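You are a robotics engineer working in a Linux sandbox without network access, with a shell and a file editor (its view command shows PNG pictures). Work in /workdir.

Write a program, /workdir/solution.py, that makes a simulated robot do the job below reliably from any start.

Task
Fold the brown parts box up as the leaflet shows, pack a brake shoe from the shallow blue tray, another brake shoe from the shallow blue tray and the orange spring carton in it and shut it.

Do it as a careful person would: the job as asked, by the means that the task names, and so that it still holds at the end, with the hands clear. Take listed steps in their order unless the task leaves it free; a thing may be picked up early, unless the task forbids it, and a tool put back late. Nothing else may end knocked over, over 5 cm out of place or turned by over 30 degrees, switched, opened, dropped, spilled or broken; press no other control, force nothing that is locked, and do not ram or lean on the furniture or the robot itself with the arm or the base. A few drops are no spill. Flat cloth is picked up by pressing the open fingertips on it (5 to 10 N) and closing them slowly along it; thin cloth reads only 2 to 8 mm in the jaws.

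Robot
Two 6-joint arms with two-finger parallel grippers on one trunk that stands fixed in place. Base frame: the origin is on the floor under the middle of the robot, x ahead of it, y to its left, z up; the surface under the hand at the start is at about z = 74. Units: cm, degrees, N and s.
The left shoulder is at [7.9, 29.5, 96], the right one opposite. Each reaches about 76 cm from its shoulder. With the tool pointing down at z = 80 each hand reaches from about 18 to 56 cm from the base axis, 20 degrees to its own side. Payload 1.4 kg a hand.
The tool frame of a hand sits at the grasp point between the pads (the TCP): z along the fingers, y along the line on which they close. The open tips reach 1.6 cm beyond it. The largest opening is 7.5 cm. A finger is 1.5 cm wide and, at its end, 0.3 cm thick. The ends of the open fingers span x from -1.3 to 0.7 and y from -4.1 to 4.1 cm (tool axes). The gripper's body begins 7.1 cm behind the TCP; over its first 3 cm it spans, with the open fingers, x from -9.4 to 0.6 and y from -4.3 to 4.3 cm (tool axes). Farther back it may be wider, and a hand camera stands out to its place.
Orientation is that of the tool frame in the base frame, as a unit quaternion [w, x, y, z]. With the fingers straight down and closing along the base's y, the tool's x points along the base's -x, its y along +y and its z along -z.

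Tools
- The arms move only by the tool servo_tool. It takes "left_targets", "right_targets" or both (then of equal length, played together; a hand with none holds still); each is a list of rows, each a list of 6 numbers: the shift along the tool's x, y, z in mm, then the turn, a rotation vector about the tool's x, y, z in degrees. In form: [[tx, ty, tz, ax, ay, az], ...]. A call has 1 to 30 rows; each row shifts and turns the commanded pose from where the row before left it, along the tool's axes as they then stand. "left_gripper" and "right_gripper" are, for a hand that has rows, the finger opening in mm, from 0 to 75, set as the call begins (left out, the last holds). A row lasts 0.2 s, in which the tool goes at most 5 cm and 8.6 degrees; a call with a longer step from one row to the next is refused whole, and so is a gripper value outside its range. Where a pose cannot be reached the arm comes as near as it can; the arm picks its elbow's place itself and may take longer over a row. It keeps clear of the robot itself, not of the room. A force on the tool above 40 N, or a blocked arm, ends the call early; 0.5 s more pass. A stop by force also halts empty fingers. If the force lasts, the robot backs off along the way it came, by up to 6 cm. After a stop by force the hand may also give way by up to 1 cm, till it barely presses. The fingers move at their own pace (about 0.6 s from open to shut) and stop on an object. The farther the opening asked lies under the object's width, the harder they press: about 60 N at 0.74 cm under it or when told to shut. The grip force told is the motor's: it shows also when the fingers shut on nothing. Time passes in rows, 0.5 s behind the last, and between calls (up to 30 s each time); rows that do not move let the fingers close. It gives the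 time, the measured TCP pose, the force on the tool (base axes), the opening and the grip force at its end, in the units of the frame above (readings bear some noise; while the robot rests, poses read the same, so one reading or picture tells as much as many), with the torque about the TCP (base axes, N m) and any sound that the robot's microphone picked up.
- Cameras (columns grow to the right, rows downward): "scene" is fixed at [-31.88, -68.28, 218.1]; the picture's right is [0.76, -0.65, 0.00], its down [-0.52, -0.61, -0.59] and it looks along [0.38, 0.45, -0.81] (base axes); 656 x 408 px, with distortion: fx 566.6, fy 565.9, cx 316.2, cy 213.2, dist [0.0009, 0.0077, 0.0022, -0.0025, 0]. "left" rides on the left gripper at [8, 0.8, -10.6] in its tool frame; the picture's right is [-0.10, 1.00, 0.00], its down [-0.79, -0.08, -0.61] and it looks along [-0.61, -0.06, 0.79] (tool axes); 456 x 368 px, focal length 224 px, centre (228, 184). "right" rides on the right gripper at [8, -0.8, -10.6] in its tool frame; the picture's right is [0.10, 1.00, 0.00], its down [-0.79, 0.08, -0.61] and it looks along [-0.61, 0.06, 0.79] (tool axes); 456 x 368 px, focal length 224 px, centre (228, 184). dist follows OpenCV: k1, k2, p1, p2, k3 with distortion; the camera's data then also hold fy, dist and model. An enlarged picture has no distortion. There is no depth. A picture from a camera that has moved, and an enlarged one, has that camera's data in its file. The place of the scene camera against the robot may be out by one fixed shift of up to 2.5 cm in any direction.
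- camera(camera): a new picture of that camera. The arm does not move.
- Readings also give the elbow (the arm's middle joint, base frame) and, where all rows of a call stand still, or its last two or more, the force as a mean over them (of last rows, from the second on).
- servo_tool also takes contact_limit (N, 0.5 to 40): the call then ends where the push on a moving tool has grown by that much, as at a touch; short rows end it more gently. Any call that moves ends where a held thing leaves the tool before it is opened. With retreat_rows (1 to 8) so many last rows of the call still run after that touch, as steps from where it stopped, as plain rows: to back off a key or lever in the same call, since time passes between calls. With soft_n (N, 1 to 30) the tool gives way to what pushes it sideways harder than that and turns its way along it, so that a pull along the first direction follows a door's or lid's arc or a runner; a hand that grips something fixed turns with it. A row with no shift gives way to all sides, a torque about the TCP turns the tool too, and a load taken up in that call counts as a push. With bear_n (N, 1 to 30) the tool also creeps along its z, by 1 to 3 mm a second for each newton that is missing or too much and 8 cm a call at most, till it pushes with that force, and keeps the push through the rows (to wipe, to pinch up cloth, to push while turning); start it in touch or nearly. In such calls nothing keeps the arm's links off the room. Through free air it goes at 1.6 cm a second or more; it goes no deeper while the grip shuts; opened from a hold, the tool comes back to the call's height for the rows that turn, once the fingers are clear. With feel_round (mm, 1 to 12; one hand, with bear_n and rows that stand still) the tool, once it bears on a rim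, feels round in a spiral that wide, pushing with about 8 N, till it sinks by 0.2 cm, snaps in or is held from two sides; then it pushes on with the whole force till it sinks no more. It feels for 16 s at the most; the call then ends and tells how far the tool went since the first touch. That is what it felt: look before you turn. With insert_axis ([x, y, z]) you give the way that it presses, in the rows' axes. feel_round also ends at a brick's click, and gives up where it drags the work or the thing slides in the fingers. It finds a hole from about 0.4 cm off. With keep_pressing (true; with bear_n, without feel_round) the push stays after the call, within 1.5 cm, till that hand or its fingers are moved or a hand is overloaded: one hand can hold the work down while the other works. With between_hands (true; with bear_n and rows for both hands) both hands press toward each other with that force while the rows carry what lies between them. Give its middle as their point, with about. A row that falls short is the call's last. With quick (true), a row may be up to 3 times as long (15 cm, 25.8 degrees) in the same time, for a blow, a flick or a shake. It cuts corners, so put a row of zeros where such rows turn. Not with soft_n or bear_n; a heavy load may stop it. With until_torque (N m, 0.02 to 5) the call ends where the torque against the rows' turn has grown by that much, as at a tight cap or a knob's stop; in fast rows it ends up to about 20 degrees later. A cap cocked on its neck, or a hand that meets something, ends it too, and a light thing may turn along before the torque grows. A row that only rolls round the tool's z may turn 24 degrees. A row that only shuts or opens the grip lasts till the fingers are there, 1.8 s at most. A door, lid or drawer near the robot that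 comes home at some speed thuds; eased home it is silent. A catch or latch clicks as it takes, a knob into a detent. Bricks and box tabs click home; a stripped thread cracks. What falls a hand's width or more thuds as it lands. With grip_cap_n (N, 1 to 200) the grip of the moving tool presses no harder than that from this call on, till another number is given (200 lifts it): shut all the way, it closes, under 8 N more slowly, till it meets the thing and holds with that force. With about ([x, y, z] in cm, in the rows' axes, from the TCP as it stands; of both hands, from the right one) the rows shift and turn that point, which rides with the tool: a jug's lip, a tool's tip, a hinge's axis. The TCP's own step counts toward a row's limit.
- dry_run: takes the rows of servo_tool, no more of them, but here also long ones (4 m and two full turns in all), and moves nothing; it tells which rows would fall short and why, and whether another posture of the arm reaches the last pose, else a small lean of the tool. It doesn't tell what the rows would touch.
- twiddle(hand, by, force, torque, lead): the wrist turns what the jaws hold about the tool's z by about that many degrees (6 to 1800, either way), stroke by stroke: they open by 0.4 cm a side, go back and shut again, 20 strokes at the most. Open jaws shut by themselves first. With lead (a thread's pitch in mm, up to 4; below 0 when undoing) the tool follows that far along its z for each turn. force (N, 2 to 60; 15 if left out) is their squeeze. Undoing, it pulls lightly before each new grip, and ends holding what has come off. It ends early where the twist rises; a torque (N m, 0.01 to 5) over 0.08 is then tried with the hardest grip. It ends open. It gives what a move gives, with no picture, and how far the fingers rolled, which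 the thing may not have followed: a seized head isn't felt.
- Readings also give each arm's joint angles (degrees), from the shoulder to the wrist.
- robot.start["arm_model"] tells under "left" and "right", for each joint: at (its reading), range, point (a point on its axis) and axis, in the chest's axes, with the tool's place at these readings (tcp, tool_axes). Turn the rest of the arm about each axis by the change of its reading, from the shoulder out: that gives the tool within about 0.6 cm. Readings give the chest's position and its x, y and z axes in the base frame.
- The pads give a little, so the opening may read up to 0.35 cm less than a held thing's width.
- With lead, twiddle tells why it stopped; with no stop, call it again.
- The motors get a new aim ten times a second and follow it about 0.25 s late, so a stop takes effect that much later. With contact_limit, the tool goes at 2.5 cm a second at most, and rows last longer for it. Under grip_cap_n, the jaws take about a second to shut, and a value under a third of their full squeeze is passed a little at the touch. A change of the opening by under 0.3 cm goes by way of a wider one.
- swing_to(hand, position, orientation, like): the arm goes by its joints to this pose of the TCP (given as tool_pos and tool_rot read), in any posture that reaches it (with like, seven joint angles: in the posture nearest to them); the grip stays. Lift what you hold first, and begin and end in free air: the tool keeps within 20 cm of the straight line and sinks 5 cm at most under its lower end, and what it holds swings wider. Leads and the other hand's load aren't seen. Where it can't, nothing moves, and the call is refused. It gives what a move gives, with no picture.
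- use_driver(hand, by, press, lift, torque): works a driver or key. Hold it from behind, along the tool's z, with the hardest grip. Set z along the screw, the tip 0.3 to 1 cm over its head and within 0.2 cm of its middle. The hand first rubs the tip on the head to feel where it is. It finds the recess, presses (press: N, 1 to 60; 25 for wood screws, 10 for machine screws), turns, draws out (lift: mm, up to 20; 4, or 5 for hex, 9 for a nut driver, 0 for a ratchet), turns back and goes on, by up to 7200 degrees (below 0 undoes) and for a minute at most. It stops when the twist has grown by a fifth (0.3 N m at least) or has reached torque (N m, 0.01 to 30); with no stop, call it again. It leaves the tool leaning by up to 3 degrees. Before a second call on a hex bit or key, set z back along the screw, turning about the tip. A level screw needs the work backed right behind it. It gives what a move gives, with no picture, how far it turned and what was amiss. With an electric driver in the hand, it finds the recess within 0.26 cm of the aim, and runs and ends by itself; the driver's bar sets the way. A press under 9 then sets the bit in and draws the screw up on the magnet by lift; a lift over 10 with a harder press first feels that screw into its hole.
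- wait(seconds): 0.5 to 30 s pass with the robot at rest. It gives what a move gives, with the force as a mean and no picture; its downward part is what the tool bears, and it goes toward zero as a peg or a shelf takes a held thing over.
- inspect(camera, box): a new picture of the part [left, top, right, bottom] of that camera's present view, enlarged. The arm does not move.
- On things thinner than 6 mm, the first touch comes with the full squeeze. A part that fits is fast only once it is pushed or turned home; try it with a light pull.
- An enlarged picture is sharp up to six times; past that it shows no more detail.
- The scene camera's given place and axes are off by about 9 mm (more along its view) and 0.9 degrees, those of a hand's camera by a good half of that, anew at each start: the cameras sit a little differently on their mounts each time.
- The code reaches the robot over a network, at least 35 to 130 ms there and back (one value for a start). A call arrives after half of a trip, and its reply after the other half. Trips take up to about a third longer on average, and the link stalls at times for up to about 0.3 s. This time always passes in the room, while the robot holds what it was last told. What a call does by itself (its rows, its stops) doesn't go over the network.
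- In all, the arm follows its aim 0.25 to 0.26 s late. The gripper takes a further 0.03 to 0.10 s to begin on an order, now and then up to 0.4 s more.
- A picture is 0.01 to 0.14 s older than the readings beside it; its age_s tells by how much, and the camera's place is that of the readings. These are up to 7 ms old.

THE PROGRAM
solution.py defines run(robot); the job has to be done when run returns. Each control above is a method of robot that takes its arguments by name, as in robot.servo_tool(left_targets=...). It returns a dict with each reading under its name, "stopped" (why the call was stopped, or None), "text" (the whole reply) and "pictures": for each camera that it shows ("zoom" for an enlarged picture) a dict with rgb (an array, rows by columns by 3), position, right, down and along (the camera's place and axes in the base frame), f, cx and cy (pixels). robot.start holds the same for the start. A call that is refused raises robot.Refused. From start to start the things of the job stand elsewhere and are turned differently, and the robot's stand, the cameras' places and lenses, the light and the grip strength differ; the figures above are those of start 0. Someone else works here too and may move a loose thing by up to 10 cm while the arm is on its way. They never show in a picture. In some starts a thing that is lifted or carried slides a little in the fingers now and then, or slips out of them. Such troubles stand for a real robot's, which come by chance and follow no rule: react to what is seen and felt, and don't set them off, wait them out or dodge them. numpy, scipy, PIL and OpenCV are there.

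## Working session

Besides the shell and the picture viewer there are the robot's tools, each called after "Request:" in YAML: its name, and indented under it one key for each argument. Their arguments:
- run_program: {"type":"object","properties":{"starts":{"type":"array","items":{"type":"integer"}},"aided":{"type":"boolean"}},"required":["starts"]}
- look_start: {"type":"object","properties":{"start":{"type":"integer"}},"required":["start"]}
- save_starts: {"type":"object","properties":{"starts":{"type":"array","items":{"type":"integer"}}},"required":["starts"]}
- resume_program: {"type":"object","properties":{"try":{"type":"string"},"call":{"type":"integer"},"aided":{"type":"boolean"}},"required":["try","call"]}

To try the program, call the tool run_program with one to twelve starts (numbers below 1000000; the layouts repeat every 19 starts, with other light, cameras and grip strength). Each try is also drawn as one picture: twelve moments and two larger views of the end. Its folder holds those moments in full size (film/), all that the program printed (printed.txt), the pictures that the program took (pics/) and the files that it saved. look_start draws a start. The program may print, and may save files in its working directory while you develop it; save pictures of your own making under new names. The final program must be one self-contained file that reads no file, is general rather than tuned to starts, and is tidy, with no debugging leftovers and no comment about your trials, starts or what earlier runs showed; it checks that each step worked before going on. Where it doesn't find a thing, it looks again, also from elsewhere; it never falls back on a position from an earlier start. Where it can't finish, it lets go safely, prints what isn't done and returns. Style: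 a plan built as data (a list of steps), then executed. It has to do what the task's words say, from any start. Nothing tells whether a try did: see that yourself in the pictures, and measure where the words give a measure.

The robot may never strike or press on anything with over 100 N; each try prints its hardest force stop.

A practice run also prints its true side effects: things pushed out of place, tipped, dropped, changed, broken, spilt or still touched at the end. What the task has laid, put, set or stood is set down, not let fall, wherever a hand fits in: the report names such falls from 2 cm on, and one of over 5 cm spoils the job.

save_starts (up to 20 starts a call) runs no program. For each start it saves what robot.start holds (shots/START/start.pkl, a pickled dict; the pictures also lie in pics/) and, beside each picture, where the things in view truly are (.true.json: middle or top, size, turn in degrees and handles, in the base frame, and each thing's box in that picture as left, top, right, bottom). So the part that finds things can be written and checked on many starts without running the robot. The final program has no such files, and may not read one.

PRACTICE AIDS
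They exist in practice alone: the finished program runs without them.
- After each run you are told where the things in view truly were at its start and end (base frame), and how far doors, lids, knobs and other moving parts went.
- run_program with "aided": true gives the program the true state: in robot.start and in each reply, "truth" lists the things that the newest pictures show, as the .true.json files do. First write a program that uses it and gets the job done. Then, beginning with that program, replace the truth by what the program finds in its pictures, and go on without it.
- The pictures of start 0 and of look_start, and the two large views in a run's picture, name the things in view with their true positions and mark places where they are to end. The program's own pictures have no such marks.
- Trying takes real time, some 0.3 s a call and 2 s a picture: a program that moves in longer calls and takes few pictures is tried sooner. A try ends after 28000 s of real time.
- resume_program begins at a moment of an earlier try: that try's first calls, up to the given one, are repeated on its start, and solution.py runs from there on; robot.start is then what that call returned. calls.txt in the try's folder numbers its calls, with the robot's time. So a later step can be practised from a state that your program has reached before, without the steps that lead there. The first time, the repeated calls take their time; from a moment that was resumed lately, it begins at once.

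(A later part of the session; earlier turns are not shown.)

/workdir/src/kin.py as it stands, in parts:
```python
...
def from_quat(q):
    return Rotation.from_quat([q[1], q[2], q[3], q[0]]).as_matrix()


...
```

```bash
cd /workdir && for f in h5 h7 h8 h9; do echo "## $f"; cat exp/$f.py; done; echo; cat exp/pnp.py; cat exp/fitm.py; cat fake.py
```

```text
## h5
def main(robot):
    spy,L,R,box=dev(robot,12)
    R.travel(Aim(np.array([25.,-35,92]),axes_from(-UP,-X))); look(spy,box)
    C=lambda n,along=0*Y,x=-Y: Crease(spy,L,box,n,along,x,-X,54)
    C('right side').fold(90,to=(40,22,0))
    C('left side').fold(153,to=(39,22,0))
    C('right side').fold(154,to=(38,22,0))
    c=C('inner wall',x=-X); L.travel(c.A(1,9,0,0)); look(spy,box)
    for k in range(3):
        if box['inner wall']<12: c.stroke()
    L.travel(box.aim((0,5,12),-UP,-X)); look(spy,box,('scene','left')); spy.say('CHECKPOINT')
    hold(R,box,(-7.3,-14.2),(0.3,.78,-1),7,o=0)
    for n in ('right back ear','left back ear','right front ear'): ear(spy,L,box,n,148)
    unhold(R,4); R.travel(Aim(np.array([33.,-6,86]),axes_from(-UP,-X))); look(spy,box,('scene','right'))
    hold(L,box,(0,3.5),(0,-sin(35),-cos(35)),12)
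    ear(spy,R,box,'left front ear',150)
    unhold(L,2); look(spy,box); spy.say('CHECKPOINT')
    hold(L,box,(0,3.5),(0,-sin(30),-cos(30)),16)
    F=Front(spy,L,R,box); F.lift(); F.over(); F.pinch(); unhold(L,4); look(spy,box,('scene','right','left'))
## h7
def main(robot):
    spy,L,R,box=dev(robot,12)
    look(spy,box)
    hold(L,box,(0,3.5),(0,-sin(30),-cos(30)),16)
    F=Front(spy,L,R,box,-3); F.lift(); F.over(); F.pinch(); L.move(L.aim.pushing(ZERO),L.aim.shifted(UP)); L.move(grip=0); F.seat()
## h8
def main(robot):
    spy,L,R,box=dev(robot,12)
    R.travel(Aim(np.array([30.,-10,86]),axes_from(-UP,-X))); look(spy,box)
    C=lambda n,along=0*Y,x=-Y: Crease(spy,L,box,n,along,x,-X,54)
    C('left lid wing',Y).fold(156,.5,to=(38.5,20,0))
    C('right lid wing',Y).fold(156,.5,to=(35,20,-8))
    c=C('lid flap',x=-X); L.travel(c.A(1,9,0,0)); look(spy,box)
    for k in range(4):
        if box['lid flap']<28: c.stroke()
    spy.say('CHECKPOINT')
    c.gather(); c.release(); c.lean=.35*X; c.take(); c.carry(33,15,-4)
    hold(R,box,(0,0),(0.25,sin(42),-cos(42)),10,x=-X,o=0)
    D=Lid(spy,L,R,box); D.lift(c.r); D.crack(); R.move(R.aim.pushing(ZERO),R.aim.shifted(-R.aim.axes[:,2]*12)); look(spy,box,('scene','left','right'))
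## h9
def main(robot):
    spy,L,R,box=dev(robot,12,False); look(spy,box); box['back wall']=46
    D=Lid(spy,L,R,box); L.move(D.P(42,3,15,64),grip=0)
    D.lower(); look(spy,box,('scene','right'))
    if box['lid']>60 or box['lid']==6: D.tuck()

exec(open('src/kin.py').read()); exec(open('src/blank.py').read())
import pickle,sys
S=40; O=np.array([30,35])
M=np.zeros((85*S,60*S),np.uint8)
for n,(a,b,c,pl) in PANELS.items(): cv2.fillPoly(M,[np.round((np.array(pl)+O)*S*16).astype(np.int32)],1,shift=4)
for pl in (SLOT,mirrored(SLOT)): cv2.fillPoly(M,[np.round((np.array(pl)+O)*S*16).astype(np.int32)],0,shift=4)
SDF=((cv2.distanceTransform(1-M,cv2.DIST_L2,0)-cv2.distanceTransform(M,cv2.DIST_L2,0))+0.5)/S
SDF=cv2.GaussianBlur(SDF,(0,0),1.0)
def sdf(p): return ndimage.map_coordinates(SDF,[(p[:,1]+O[1])*S,(p[:,0]+O[0])*S],order=1,mode='nearest')
def contour(rgb,block):
    f=cv2.GaussianBlur(rgb.astype(np.float32),(0,0),0.8); s=f.sum(2)+10
    ch=(f[...,0]-f[...,2])/s; hue=(f[...,1]-f[...,2])/(f[...,0]-f[...,2]+1e-3)
    cand=(ch>0.1)&(hue>0.3)&(hue<0.9)&(ch<0.33)
    c=np.median(ch[cand]); 
    m=((ch>c-0.07)&(hue>0.3)&(hue<0.9)&(ch<c+0.1)).astype(np.uint8)
    n,lab,st,_=cv2.connectedComponentsWithStats(cv2.morphologyEx(m,cv2.MORPH_OPEN,np.ones((3,3))))
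    m=(lab==1+np.argmax(st[1:,4])).astype(np.float32)
    e=(m>0)&(cv2.erode(m,np.ones((3,3)))==0)&~block
    e[:4]=e[-4:]=0;e[:,:4]=e[:,-4:]=0
    y,x=np.nonzero(e); g=cv2.GaussianBlur(m,(0,0),1.5); n=-np.c_[cv2.Sobel(g,-1,1,0)[y,x],cv2.Sobel(g,-1,0,1)[y,x]]; n/=np.linalg.norm(n,axis=1)[:,None]+1e-9
    t=np.arange(-3,3.01,0.25); P=np.c_[x,y][:,None]+n[:,None]*t[:,None]
    v=ndimage.map_coordinates(f[...,0],[P[...,1],P[...,0]],order=3); d=v[:,:-2]-v[:,2:]
    k=d.argmax(1); ok=(k>0)&(k<d.shape[1]-1)
    return (np.c_[x,y]+n*t[k+1][:,None])[ok]
def boxframe(L):
    A=[];B=[]
    T={t['name'][16:]:t for l in L for t in l['truth'] if 'pivot' in t}
    piv={'back wall':(0,9.15),'front wall':(0,-9.15),'inner wall':(0,-14.93),'wall top':(0,-14.26),'lid':(0,14.26),'lid flap':(0,31.58),'left side':(-9.65,0),'right side':(9.65,0),'left back ear':(-12.27,8.83),'right back ear':(12.27,8.83),'left front ear':(-12.27,-8.83),'right front ear':(12.27,-8.83)}
    A=np.array([complex(*piv[k]) for k in piv if k in T]);B=np.array([complex(*T[k]['pivot'][:2]) for k in piv if k in T])
    r=((B-B.mean())*np.conj(A-A.mean())).sum(); r/=abs(r); o=B.mean()-r*A.mean()
    return np.array([o.real,o.imag,74.0]),rot(UP,np.degrees(np.angle(r)))
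def fit(pic,pts,o,B):
    C=np.c_[pic['right'],pic['down'],pic['along']]; C=Rotation.from_matrix(C).as_matrix(); c=pic['position']
    rays=np.c_[(pts+0.5-[pic['cx'],pic['cy']])/pic['f'],np.ones(len(pts))]
    piv=c+C[:,2]*13
    def pose(x):
        r=from_rotvec(x[:3]); return piv+r@(c-piv)+x[3:],r@C
    def res(x):
        cc,CC=pose(x); cc=B.T@(cc-o); d=rays@(B.T@CC).T; t=(0.3-cc[2])/np.minimum(d[:,2],-0.05)
        return sdf(cc+d*t[:,None])/t*224
    x=np.zeros(6)
    for sc in (10,3,1,0.4):
        s=optimize.least_squares(lambda x:np.r_[res(x),x[:3]*sc*10,x[3:]*sc],x,loss='cauchy',f_scale=sc,x_scale=[.01]*3+[.3]*3,diff_step=None); x=s.x
    r=res(x); cov=np.linalg.inv(s.jac.T@s.jac)
    return pose(x),x,np.median(abs(r)),(abs(r)<1).mean(),np.sqrt(np.diag(cov))
if __name__=='__main__':
  for run in sys.argv[1:]:
    L=pickle.load(open(run+'/log.pkl','rb')); o,B=boxframe(L); out=[]
    for h in ('left','right'):
        LL=[l for l in L if l['cam']==h and not l['tag']]
        sd=np.std([l['pic']['rgb'].astype(np.float32)[...,0]-l['pic']['rgb'][...,2] for l in LL],0)
        block=ndimage.binary_dilation(ndimage.binary_opening((sd<4)&(np.mean([l['pic']['rgb'][...,0] for l in LL],0)<110),iterations=1),iterations=7)
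        for l in LL:
            pts=contour(l['pic']['rgb'],block)
            (c,C),x,med,inl,sd=fit(l['pic'],pts,o,B)
            q=np.delete(l['read'][h+'_joint angles'],2)
            if run==sys.argv[1]: print(h[0],np.round(q),len(pts),np.round(np.degrees(x[:3]),1),np.round(x[3:],2),'%.2f %.2f'%(med,inl),np.round(sd[3:].max(),2))
            out.append(dict(h=h,q=q,c=c,C=C,med=med,inl=inl,sd=sd,pic={k:v for k,v in l['pic'].items() if k!='rgb'},read=l['read'],cmd=l['cmd'][h]))
    pickle.dump(out,open(run+'/pnp.pkl','wb'))
exec(open('src/kin.py').read())
import pickle,sys
np.set_printoptions(linewidth=200,suppress=True,precision=2)
D=[]
for k,run in enumerate(['runs/005_start7','runs/005_start8','runs/005_start12','runs/005_start1']):
    for d in pickle.load(open(run+'/pnp.pkl','rb')):
        if d['inl']<0.8 or d['sd'][3:].max()>0.15: continue
        h=d['h']; s=1 if h=='left' else -1
        p=np.array(d['read'][h+'_tool_pos']); R=from_quat(d['read'][h+'_tool_rot'])
        q=ik(s,p,R)[0]; pp,RR,P,A,tau=chain(s,q)
        assert np.linalg.norm(pp-p)<0.05
        pic=d['pic']; C=Rotation.from_matrix(np.c_[pic['right'],pic['down'],pic['along']]).as_matrix()
        r=d['C']@C.T; tip=p+1.6*R[:,2]
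        y=np.r_[d['c']+r@(tip-pic['position'])-tip, rotvec(r)]
        J=np.r_[np.cross(A,tip-P).T,A.T]
        Mt=np.zeros((6,6)); Mt[:3,:3]=R; Mt[3:,3:]=R*np.pi/180; Mt[:3,3:]=np.cross(R.T,tip-pic['position']).T*np.pi/180
        Bs=np.zeros((6,6)); Bs[:3,:3]=np.eye(3); Bs[3:,3:]=np.eye(3)*np.pi/180; Bs[:3,3:]=np.cross(np.eye(3),tip-P[0]).T*np.pi/180
        lag=ik(s,*d['cmd'])[0]-q
        D.append(dict(g=2*k+(s<0),y=y,J=J*np.pi/180,M=Mt,B=Bs,tau=tau,lag=lag,q=q,P=P,R=R))
print(len(D))
Wt=np.array([1,1,1,20,20,20.])
def run(name,per,glob,show=False):
    G=8; n=per(D[0]).shape[1]; m=glob(D[0]).shape[1]
    A=np.zeros((len(D),6,G*n+m))
    for i,d in enumerate(D): A[i,:,d['g']*n:(d['g']+1)*n]=per(d); A[i,:,G*n:]=glob(d)
    y=np.array([d['y'] for d in D])
    AA=(A*Wt[:,None]).reshape(-1,A.shape[2]); yy=(y*Wt).ravel()
    x=np.linalg.solve(AA.T@AA+0.005*np.eye(AA.shape[1]),AA.T@yy)
    r=y-A@x
    print(name,'rms mm',r[:,:3].std(0)*10,'deg',np.degrees(r[:,3:].std(0)))
    if show: print(x[:G*n].reshape(G,n)); print(x[G*n:])
    return r
Z=lambda d:np.zeros((6,0))
def sided(d,X): 
    return np.c_[X*(d['g']%2==0),X*(d['g']%2==1)]
def links(d):
    P=d['P']; v=[unit(P[2]-P[1]),unit(P[3]-P[2]),unit(P[4]-P[3])]
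    return np.r_[np.array(v).T,np.zeros((3,3))]
cyc=lambda d,k=1:np.c_[d['J']*np.sin(k*np.radians(d['q'])),d['J']*np.cos(k*np.radians(d['q']))]
fl=lambda d:np.c_[d['J']*d['tau'],d['J']*np.tanh(d['tau']/0.1)]
if __name__=='__main__':
  run('globalbase',lambda d:np.c_[d['J'],d['M']],lambda d:np.c_[d['B'],fl(d)],True)
  run('sidebase',lambda d:np.c_[d['J'],d['M']],lambda d:np.c_[sided(d,d['B']),fl(d)])
  run('globalbase+shift',lambda d:np.c_[d['J'],d['M'],d['B'][:,:3]],lambda d:np.c_[d['B'],fl(d)])
  run('globalbase+links',lambda d:np.c_[d['J'],d['M'],links(d)],lambda d:np.c_[d['B'],fl(d)])
  run('globalbase+cyc',lambda d:np.c_[d['J'],d['M'],cyc(d)],lambda d:np.c_[d['B'],fl(d)])
  run('cyc',lambda d:np.c_[d['J'],d['M'],cyc(d)],lambda d:np.c_[fl(d)])
  run('globalbase+cyc2',lambda d:np.c_[d['J'],d['M'],cyc(d,2)],lambda d:np.c_[d['B'],fl(d)])
  run('globalbase+gain',lambda d:np.c_[d['J'],d['M'],d['J']*(d['q']-[20,20,100,40,90,0])/57],lambda d:np.c_[d['B'],fl(d),d['J']*np.tanh(d['lag']/0.1)],True)
"""offline check of reach: a robot that follows every command"""
import sys,pickle,json,numpy as np
from scipy.spatial.transform import Rotation as Ro
class Refused(Exception): pass
class Fake:
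    Refused=Refused
    def __init__(s,n,box,ang):
        s.start=pickle.load(open(f'shots/{n}/start.pkl','rb')); s.r=dict(s.start)
        s.r['truth']=s.start['truth']=[dict(name='brown parts box',centre=[*box[:2],74.1],yaw=box[2],tilt=0)]+[dict(name=k,now=v,pivot=[*box[:2],0]) for k,v in ang.items()]
        s.r['stopped']=None
    def camera(s,**k): return s.r
    swing_to=wait=camera
    def servo_tool(s,**k):
        for h in ('left','right'):
            w,x,y,z=s.r[h+'_tool_rot']; R=Ro.from_quat([x,y,z,w]); p=np.array(s.r[h+'_tool_pos'],float)
            for row in k.get(h+'_targets',[]): p=p+R.apply(row[:3])/10; R=R*Ro.from_rotvec(row[3:],degrees=True)
            x,y,z,w=R.as_quat(); s.r[h+'_tool_rot']=[w,x,y,z]; s.r[h+'_tool_pos']=p
            if h+'_gripper' in k: s.r[h+'_opening']=max(.2,k[h+'_gripper']/10)
        return s.r
if __name__=='__main__':
    import solution
    solution.main(Fake(12,eval(sys.argv[1]),eval(sys.argv[2]))); print('ok')
```

```bash
cd /workdir; ls runs | tail -30; ls runs/081_start12 runs/081_start12/pics; ls shots/3 shots/3/pics; cat shots/3/pics/000_left.json; cat shots/3/pics/000_scene.json
```

```text
052_start12
053_start12
054_start12
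055_start12
056_start12
057_start12
058_start12
059_start12
060_start12
061_start12
062_start12
063_start12
064_start12
065_start12
066_start12
067_start12
068_start12
069_start12
070_start12
071_start12
072_start12
073_start12
074_start12
075_start12
076_start12
077_start12
078_start12
079_start12
080_start12
081_start12
runs/081_start12:
calls.txt
film
film.png
log.txt
pics
printed.txt
solution.py

runs/081_start12/pics:
502_right.json
502_right.png
505_scene.json
505_scene.png
506_scene.json
506_scene.png
507_left.json
507_left.png
515_scene.json
515_scene.png
516_right.json
516_right.png
544_scene.json
544_scene.png
545_right.json
545_right.png
shots/3:
pics
start.pkl

shots/3/pics:
000_left.json
000_left.png
000_left.true.json
000_right.json
000_right.png
000_right.true.json
000_scene.json
000_scene.png
000_scene.true.json
{"position": [24.61, 8.1, 106.01], "right": [0.1012, 0.9948, -0.0066], "down": [0.7863, -0.0759, 0.6133], "along": [0.6096, -0.0672, -0.7899], "f": 224.3, "cx": 228.0, "cy": 184.0, "age_s": 0.024}{"position": [0.02, 85.38, 126.63], "right": [-0.9167, -0.3996, 0.0], "down": [-0.2011, 0.4614, -0.8641], "along": [0.3453, -0.7921, -0.5033], "f": 530.2, "cx": 316.2, "cy": 213.2, "fy": 529.5, "dist": [0.0009, 0.0077, 0.0022, -0.0025, 0], "model": "radial", "age_s": 0.02}
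```

```bash
cd /workdir && python3 mont.py /tmp/m.png 3 1.0 shots/{0,3,5}/pics/000_scene.png shots/{0,3,5}/pics/000_left.png shots/{0,3,5}/pics/000_right.png; cat shots/3/pics/000_right.true.json | head -c 2500; cat mont.py
```

```text
{"time_s": 0.0, "things": [{"name": "brown parts box", "centre": [34.9, 12.5, 74.1], "size": [19.3, 18.3, 0.3], "yaw": -13.0, "tilt": 0, "foot_top_z": [74.0, 74.3], "box": [346, 60, 456, 187]}, {"name": "brake shoe", "centre": [39.2, -22.7, 75.4], "size": [9.5, 5.0, 2.0], "yaw": -96.0, "tilt": 0, "foot_top_z": [74.4, 76.4], "box": [206, 117, 261, 153]}, {"name": "brown parts box inside", "top": [35.0, 12.6, 74.3], "size": [16.6, 14.6], "yaw": -13.0}, {"name": "brake shoe", "centre": [48.7, -23.0, 75.4], "size": [9.5, 5.0, 2.0], "yaw": -89.0, "tilt": 0, "foot_top_z": [74.4, 76.4], "box": [200, 166, 248, 193]}, {"name": "orange spring carton", "centre": [29.7, -22.3, 75.4], "size": [7.5, 4.0, 2.0], "yaw": -96.0, "tilt": 0, "foot_top_z": [74.4, 76.4], "box": [215, 61, 269, 101]}, {"name": "brown parts box front wall", "centre": [32.2, 1.1, 74.1], "moves": "turns", "axis": [-0.97, 0.23, 0.0], "pivot": [32.8, 3.6, 74.1], "now": -0.0, "shut_open": [90.0, 0.0], "box": [324, 46, 425, 162]}, {"name": "brown parts box wall top", "centre": [31.6, -1.7, 74.1], "moves": "turns", "axis": [-0.97, 0.23, 0.0], "pivot": [31.6, -1.4, 74.1], "now": -0.0, "shut_open": [90.0, 0.0], "box": [324, 48, 398, 153]}, {"name": "brown parts box inner wall", "centre": [30.9, -4.5, 74.1], "handles": [[30.5, -6.2, 74.1]], "moves": "turns", "axis": [-0.97, 0.23, 0.0], "pivot": [31.5, -2.1, 74.1], "now": -0.0, "shut_open": [90.0, 0.0], "box": [302, 36, 395, 152]}, {"name": "brown parts box left side", "centre": [23.0, 15.3, 74.1], "moves": "turns", "axis": [0.23, 0.97, 0.0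], "pivot": [25.5, 14.7, 74.1], "now": 0.0, "shut_open": [90.0, 0.0], "box": [426, 24, 456, 77]}, {"name": "brown parts box left front ear", "centre": [20.3, 3.9, 74.1], "handles": [[20.8, 1.4, 74.1]], "moves": "turns", "axis": [-0.97, 0.23, 0.0], "pivot": [21.0, 6.7, 74.1], "now": -0.0, "shut_open": [90.0, 0.0], "box": [398, 13, 454, 59]}, {"name": "brown parts box right side", "centre": [46.8, 9.7, 74.1], "moves": "turns", "axis": [-0.23, -0.97, 0.0], "pivot": [44.3, 10.3, 74.1], "now": 0.0, "shut_open": [90.0, 0.0], "box": [332, 163, 414, 203]}, {"name": "brown parts box right front ear", "centre": [44.1, -1.8, 74.1], "handles": [[43.2, -3.9, 74.1]], "moves": "turns", "axis": [-0.97, 0.23, 0.0], "pivot": [44.8, 1.1, 74.1], "now": -0.0, "shut_open": [90.0, 0.0], "box": [312, 155, 346, 181]}, {"name": "brown parts box back wall", "centre": [37.6, 23.9, 74.1], "moves": "turns", "axis": [0.97, -0.23, 0.0], "pivot": [37.0, 21import sys
from PIL import Image, ImageDraw
def mont(files,out,cols=3,scale=1.0):
    ims=[Image.open(f).convert('RGB') for f in files]
    ims=[im.resize((int(im.width*scale),int(im.height*scale)),Image.LANCZOS) for im in ims]
    w=max(i.width for i in ims);h=max(i.height for i in ims)
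    rows=(len(ims)+cols-1)//cols
    W=Image.new('RGB',(w*min(cols,len(ims)),h*rows))
    for k,(im,f) in enumerate(zip(ims,files)):
        ImageDraw.Draw(im).text((3,3),f.split('/')[-1],fill=(255,0,255))
        W.paste(im,(w*(k%cols),h*(k//cols)))
    W.save(out)
if __name__=='__main__':
    mont(sys.argv[4:],sys.argv[1],int(sys.argv[2]),float(sys.argv[3]))
```

View /tmp/m.png

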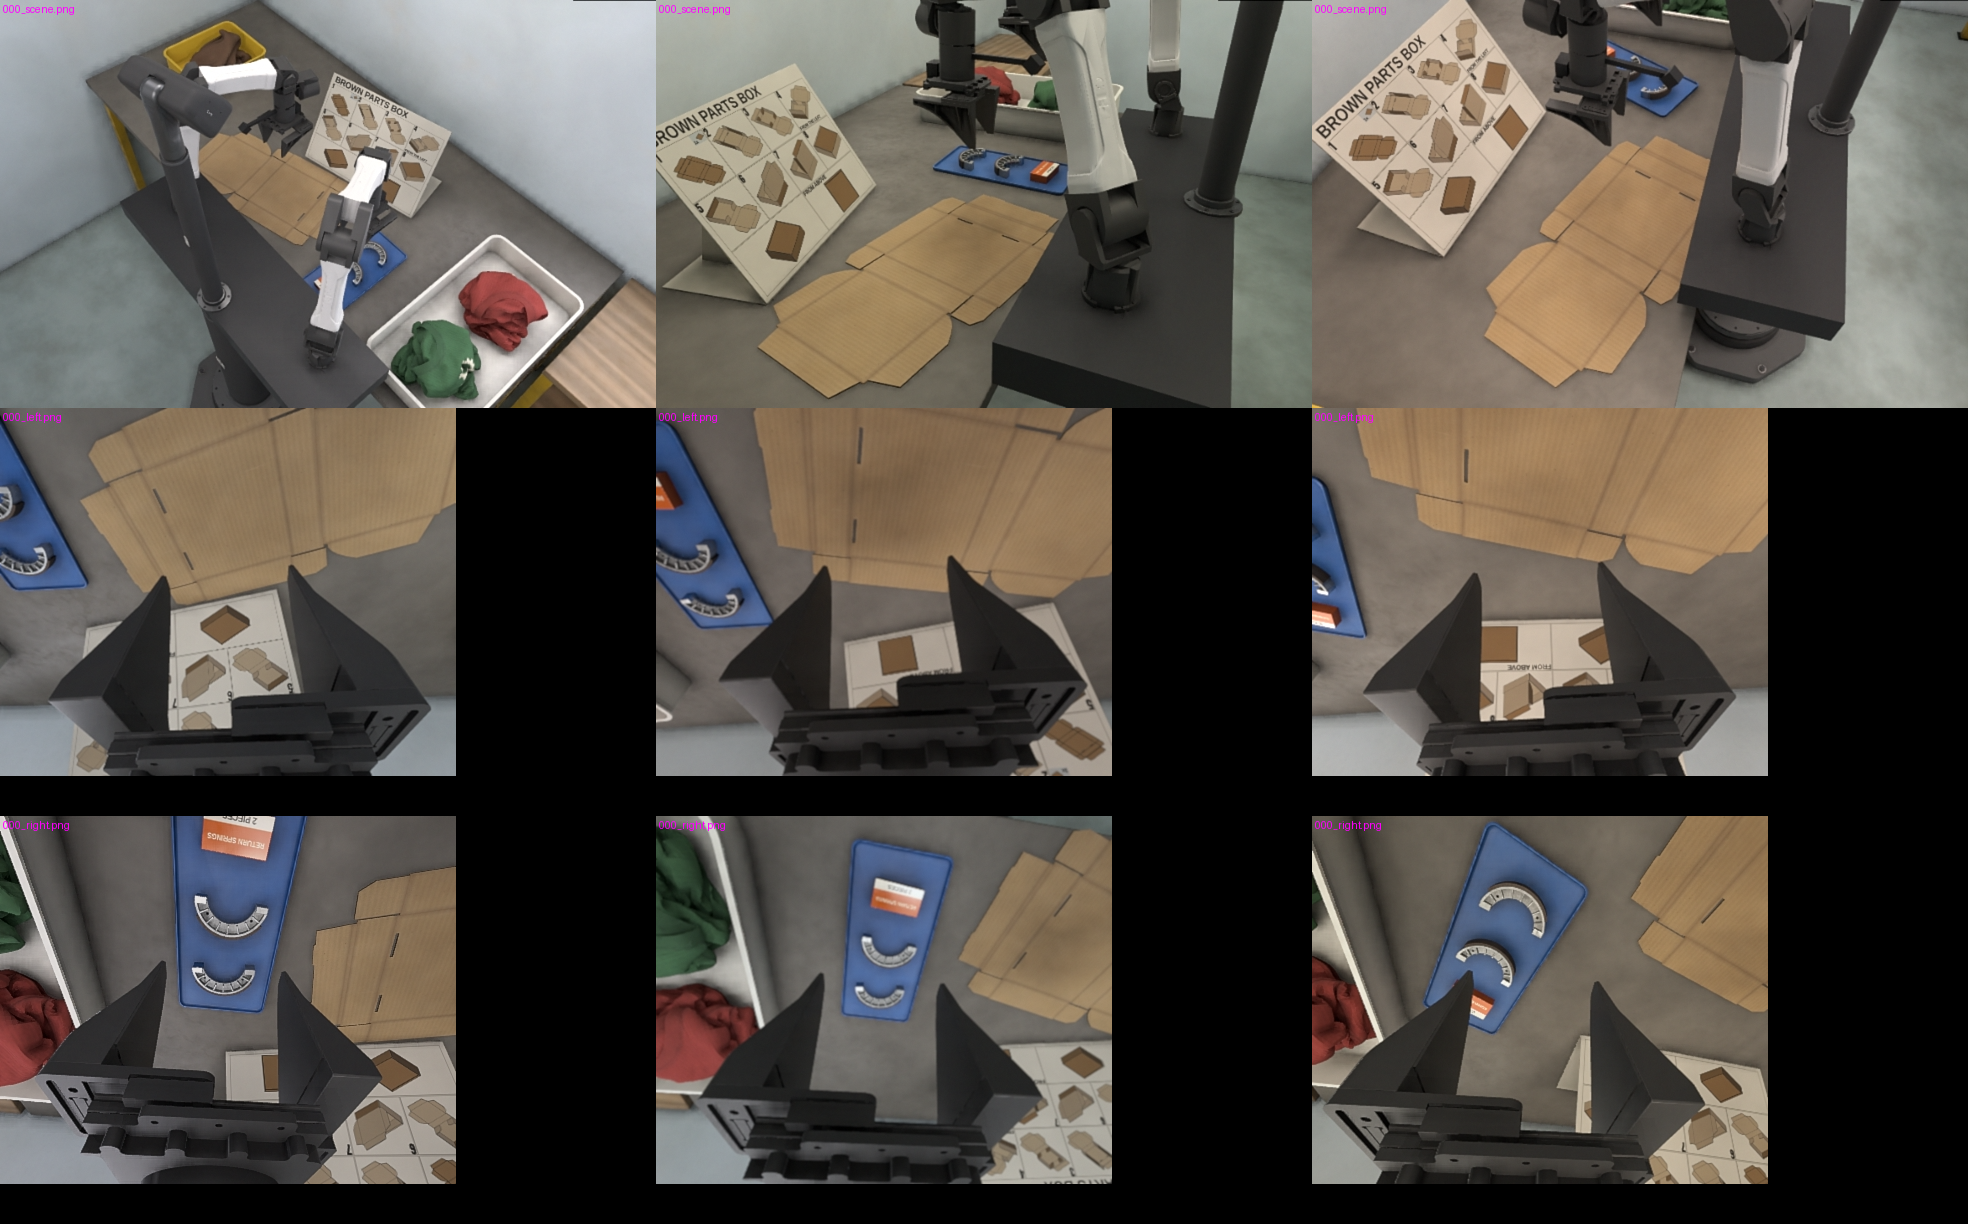

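```bash
cd /workdir && ls runs/0{63,64,66,73,74,76,77,81}_start12/pics | grep -v json | grep -v scene | tr '\n' ' '
```

```text
runs/063_start12/pics: 000_left.png 000_right.png 004_left.png 007_left.png 020_left.png 032_left.png 043_left.png 046_left.png 059_left.png 071_left.png 084_left.png 096_left.png 099_left.png 112_left.png 124_left.png 127_left.png  runs/064_start12/pics: 130_left.png 141_left.png 144_left.png 156_left.png 168_left.png 171_left.png 184_left.png 194_left.png 203_left.png 207_right.png  runs/066_start12/pics: 199_left.png 211_left.png 214_left.png 224_left.png 233_left.png 237_right.png 247_left.png 256_left.png 259_left.png 267_left.png 283_right.png 284_left.png  runs/073_start12/pics: 262_left.png 271_left.png 279_left.png 308_right.png 309_left.png  runs/074_start12/pics: 311_left.png 322_left.png 325_left.png 336_left.png 347_left.png 358_left.png 368_left.png 371_left.png 382_left.png 393_left.png 404_left.png 414_left.png 417_left.png 428_left.png 439_left.png 447_left.png 461_left.png 469_left.png 472_left.png 473_right.png  runs/076_start12/pics: 420_left.png 429_left.png 432_left.png 443_left.png 454_left.png 462_left.png 476_left.png 484_left.png 487_left.png 488_right.png 498_right.png 522_right.png  runs/077_start12/pics: 465_left.png 474_left.png 488_left.png 494_left.png 497_left.png 498_right.png 508_right.png 532_right.png  runs/081_start12/pics: 502_right.png 507_left.png 516_right.png 545_right.png 
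```

```bash
cd /workdir && python3 mont.py /tmp/m.png 4 1.0 runs/063_start12/pics/{020,032,084,127}_left.png runs/066_start12/pics/{214_left,233_left,237_right,283_right}.png runs/074_start12/pics/{322_left,368_left,414_left,473_right}.png runs/081_start12/pics/{502_right,507_left,516_right,545_right}.png
```

```text
(no output)
```

View /tmp/m.png

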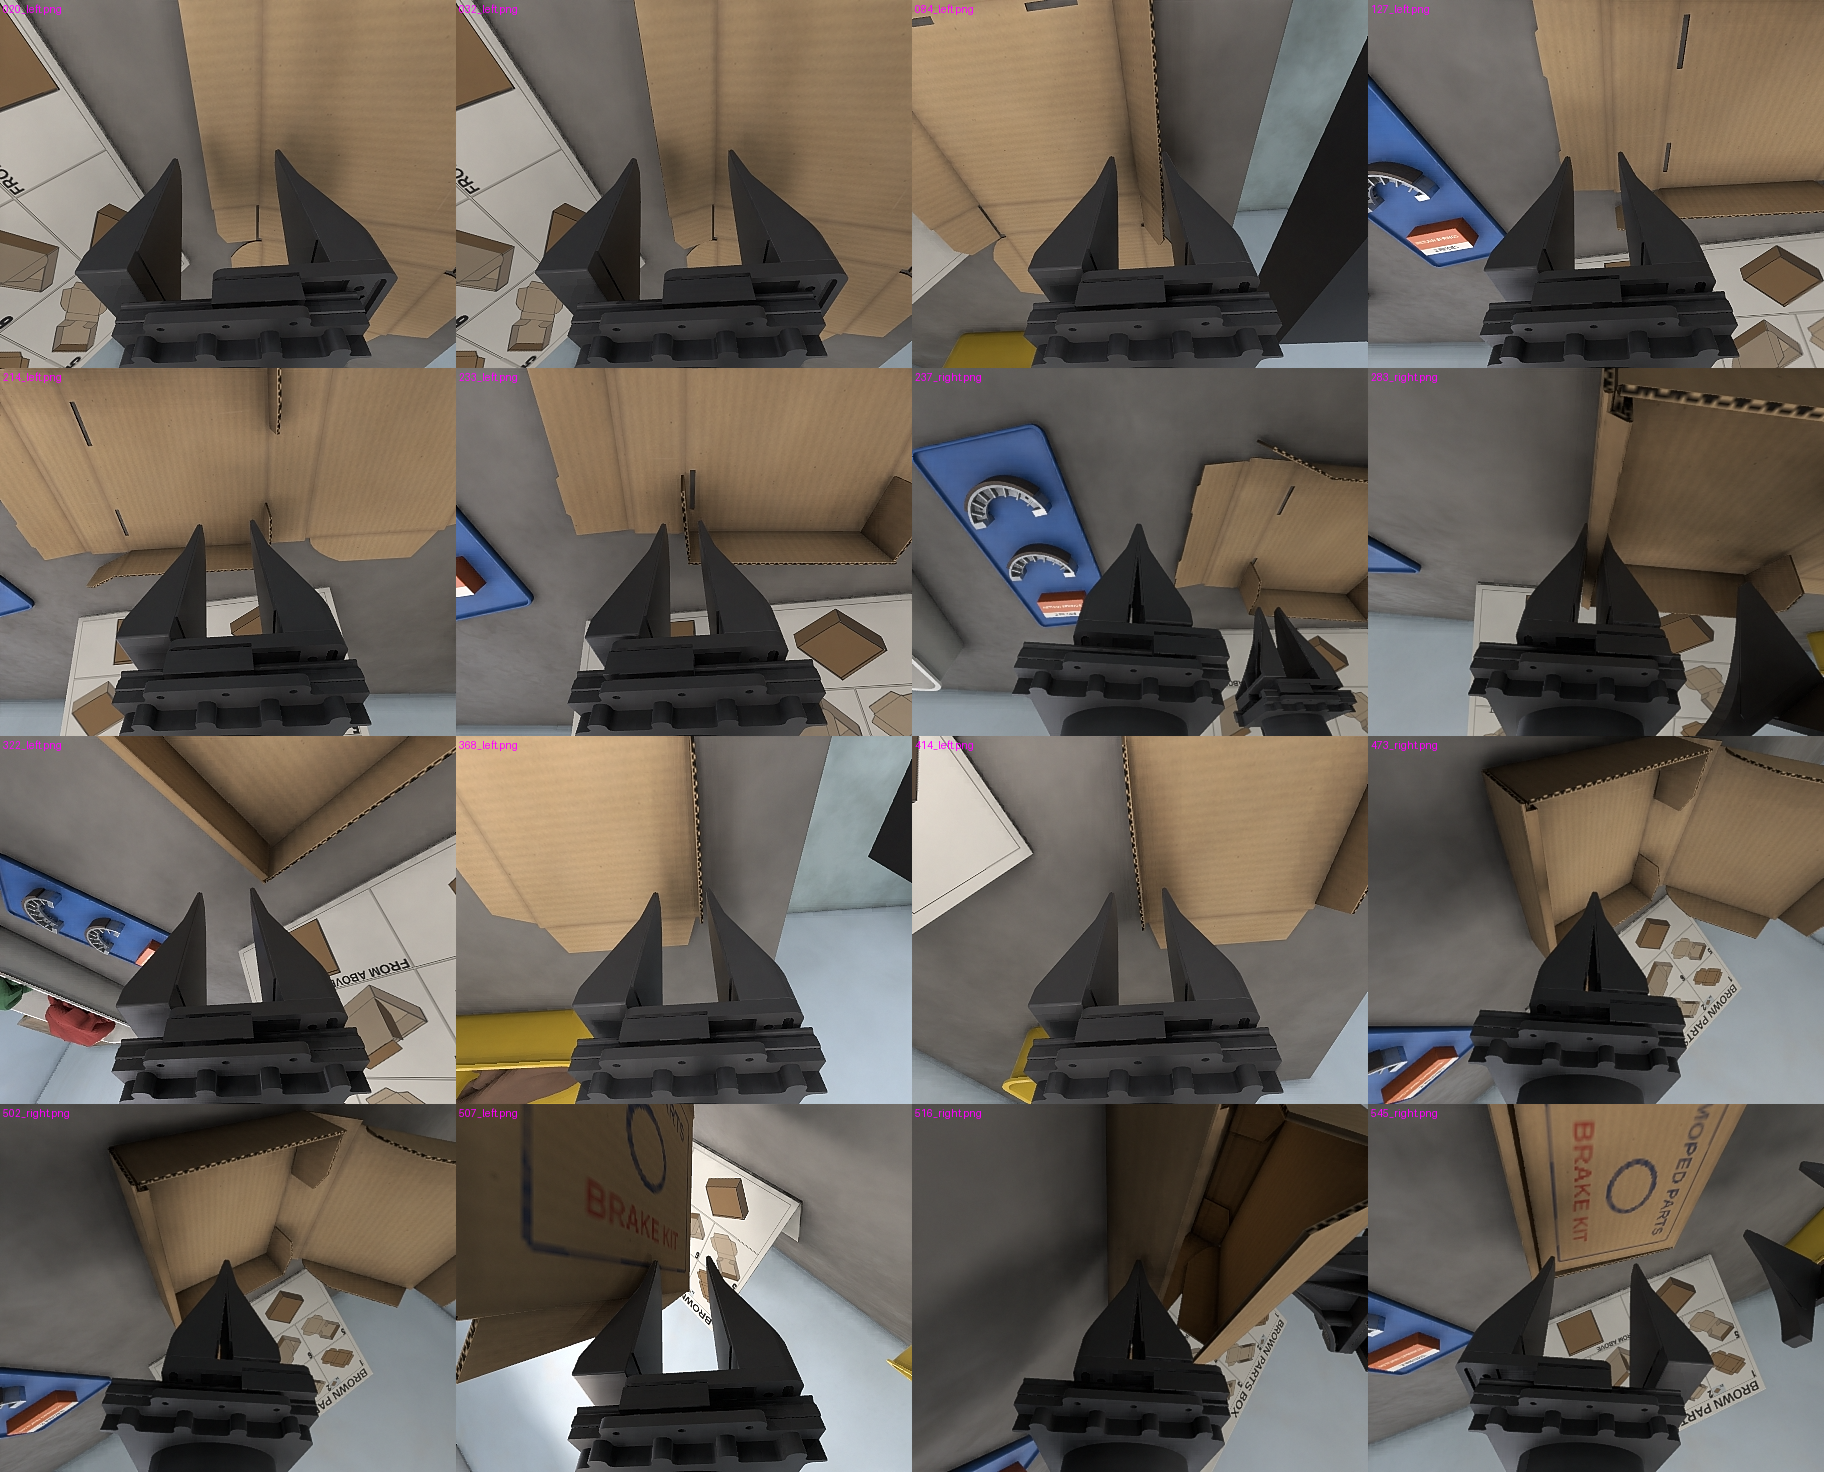

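```bash
cd /workdir
cat exp/tips.py; cat > /tmp/t1.py <<'E'
exec(open('s/a_geom.py').read()); exec(open('s/b_arm.py').read()); exec(open('s/c_box.py').read())
import pickle
L=pickle.load(open('runs/005_start12/log.pkl','rb'))
print([(l['cam'],l['tag']) for l in L if l['tag']], L[0]['pic'].keys(), L[0]['read'].keys())
ims=[]
for l in L:
    if not l['tag']: continue
    h=l['cam']; pic=l['pic']; p=np.array(l['read'][h+'_tool_pos']); w,x,y,z=l['read'][h+'_tool_rot']; R=Rotation.from_quat([x,y,z,w]).as_matrix()
    C=np.c_[pic['right'],pic['down'],pic['along']]; c=pic['position']
    im=cv2.resize((255*(pic['rgb']/255.)**.6).astype(np.uint8),None,fx=2,fy=2,interpolation=cv2.INTER_CUBIC); o=l['read'][h+'_opening']/2
    def pr(P):
        q=(p+np.array(P)@R.T-c)@C; return (2*(q[:,:2]/q[:,2:]*pic['f']+[228,184])).astype(np.int32)
    for s in (1,-1):
        F=[(x,s*(o+t),z) for x,t,z in [(.6,0,1.6),(.6,.3,1.6),(-.9,0,1.6),(-.9,.3,1.6),(.6,0,-5.5),(.6,2.8,-5.5),(-9.4,0,-5.2),(-9.4,2.8,-5.2),(.6,2.8,-7.3)]]
        cv2.polylines(im,[cv2.convexHull(pr(F))],1,(0,255,0))
        for q in pr(F): cv2.circle(im,tuple(map(int,q)),3,(255,0,0))
    B=[(x,y,z) for x in (-9.4,.6) for y in (-4.3,4.3) for z in (-7.3,-5.5)]
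    cv2.polylines(im,[cv2.convexHull(pr(B))],1,(0,255,255))
    ims.append(im)
cv2.imwrite('/tmp/m.png',np.vstack([np.hstack(ims[:2]),np.hstack(ims[2:4])])[...,::-1])
E
python3 /tmp/t1.py
```

```text
exec(open('src/kin.py').read())
import pickle
np.set_printoptions(linewidth=200,suppress=True,precision=3)
Mo=np.array([[-0.48,0.39,-0.16,0.22,0.02,-0.34],[0.03,-0.32,0.08,0.32,0.73,-1.05],[0.08,-0.21,-0.93,-0.04,0.16,-0.76],[0.26,-0.11,-0.21,0.21,-0.37,-0.38],[-0.27,-0.32,-0.12,-0.25,0.02,-1.48],[0.56,0.28,-0.93,0.64,-0.34,0.11],[-0.03,-0.67,-0.23,-0.14,-0.12,-1.22],[0.72,0.25,-0.53,-0.22,-0.22,1.14]])
PX=[[(66,106),(348,83),(204,94)],[(88,113),(371,138),(231,125)],[(94,114),(360,90),(224,102)],[(91,103),(364,127),(229,114)],[(80,114),(361,90),(219,102)],[(90,95),(348,118),(220,106)],[(98,119),(377,94),(236,107)],[(89,111),(353,133),(222,122)]]
k=0
for r in (7,8,12,1):
    L=pickle.load(open(f'runs/005_start{r}/log.pkl','rb'))
    for h in('left','right'):
        l=[l for l in L if l['cam']==h and l['tag']=='open'][0]; pic=l['pic']
        p=np.array(l['read'][h+'_tool_pos']); R=from_quat(l['read'][h+'_tool_rot'])
        c=R.T@(pic['position']-p); C=R.T@np.c_[pic['right'],pic['down'],pic['along']]
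        if r==7: print(h,c,C.T.round(4).tolist(),pic['f'],pic['cx'],pic['cy'])
        c=c+Mo[k,:3]; C=from_rotvec(np.radians(Mo[k,3:]))@C
        d=np.c_[(np.array(PX[k])+.5-[pic['cx'],pic['cy']])/pic['f'],[1,1,1]]@C.T
        print((c+d*((1.5-c[2])/d[:,2])[:,None])[:,:2].ravel(),l['read'][h+'_opening']); k+=1
import glob
for h in ('left','right'):
    A=[];B=[]
    for i in range(19):
        d=pickle.load(open(f'shots/{i}/start.pkl','rb')); pic=d['pictures'][h]; m=d['arm_model'][h]; R=from_quat(d[h+'_tool_rot'])
        A.append(np.r_[R.T@(pic['position']-d[h+'_tool_pos']),rotvec(R.T@np.c_[pic['right'],pic['down'],pic['along']]),pic['f'],pic['cx'],pic['cy'],'dist' in pic])
    print(h,np.mean(A,0).round(4).tolist(),np.std(A,0))
[('left', 'open'), ('left', 'shut'), ('right', 'open'), ('right', 'shut')] dict_keys(['position', 'right', 'down', 'along', 'f', 'cx', 'cy', 'fy', 'dist', 'model', 'age_s', 'rgb']) dict_keys(['stopped', 'text', 'time', 'left_tool_pos', 'left_tool_rot', 'left_wrist_force', 'left_moment', 'left_opening', 'left_grip_force', 'left_joint angles', 'left_elbow', 'right_tool_pos', 'right_tool_rot', 'right_wrist_force', 'right_moment', 'right_opening', 'right_grip_force', 'right_joint angles', 'right_elbow', "left joints allow a turn about the tool's z of", "right joints allow a turn about the tool's z of", 'chest position', 'chest axes'])
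```

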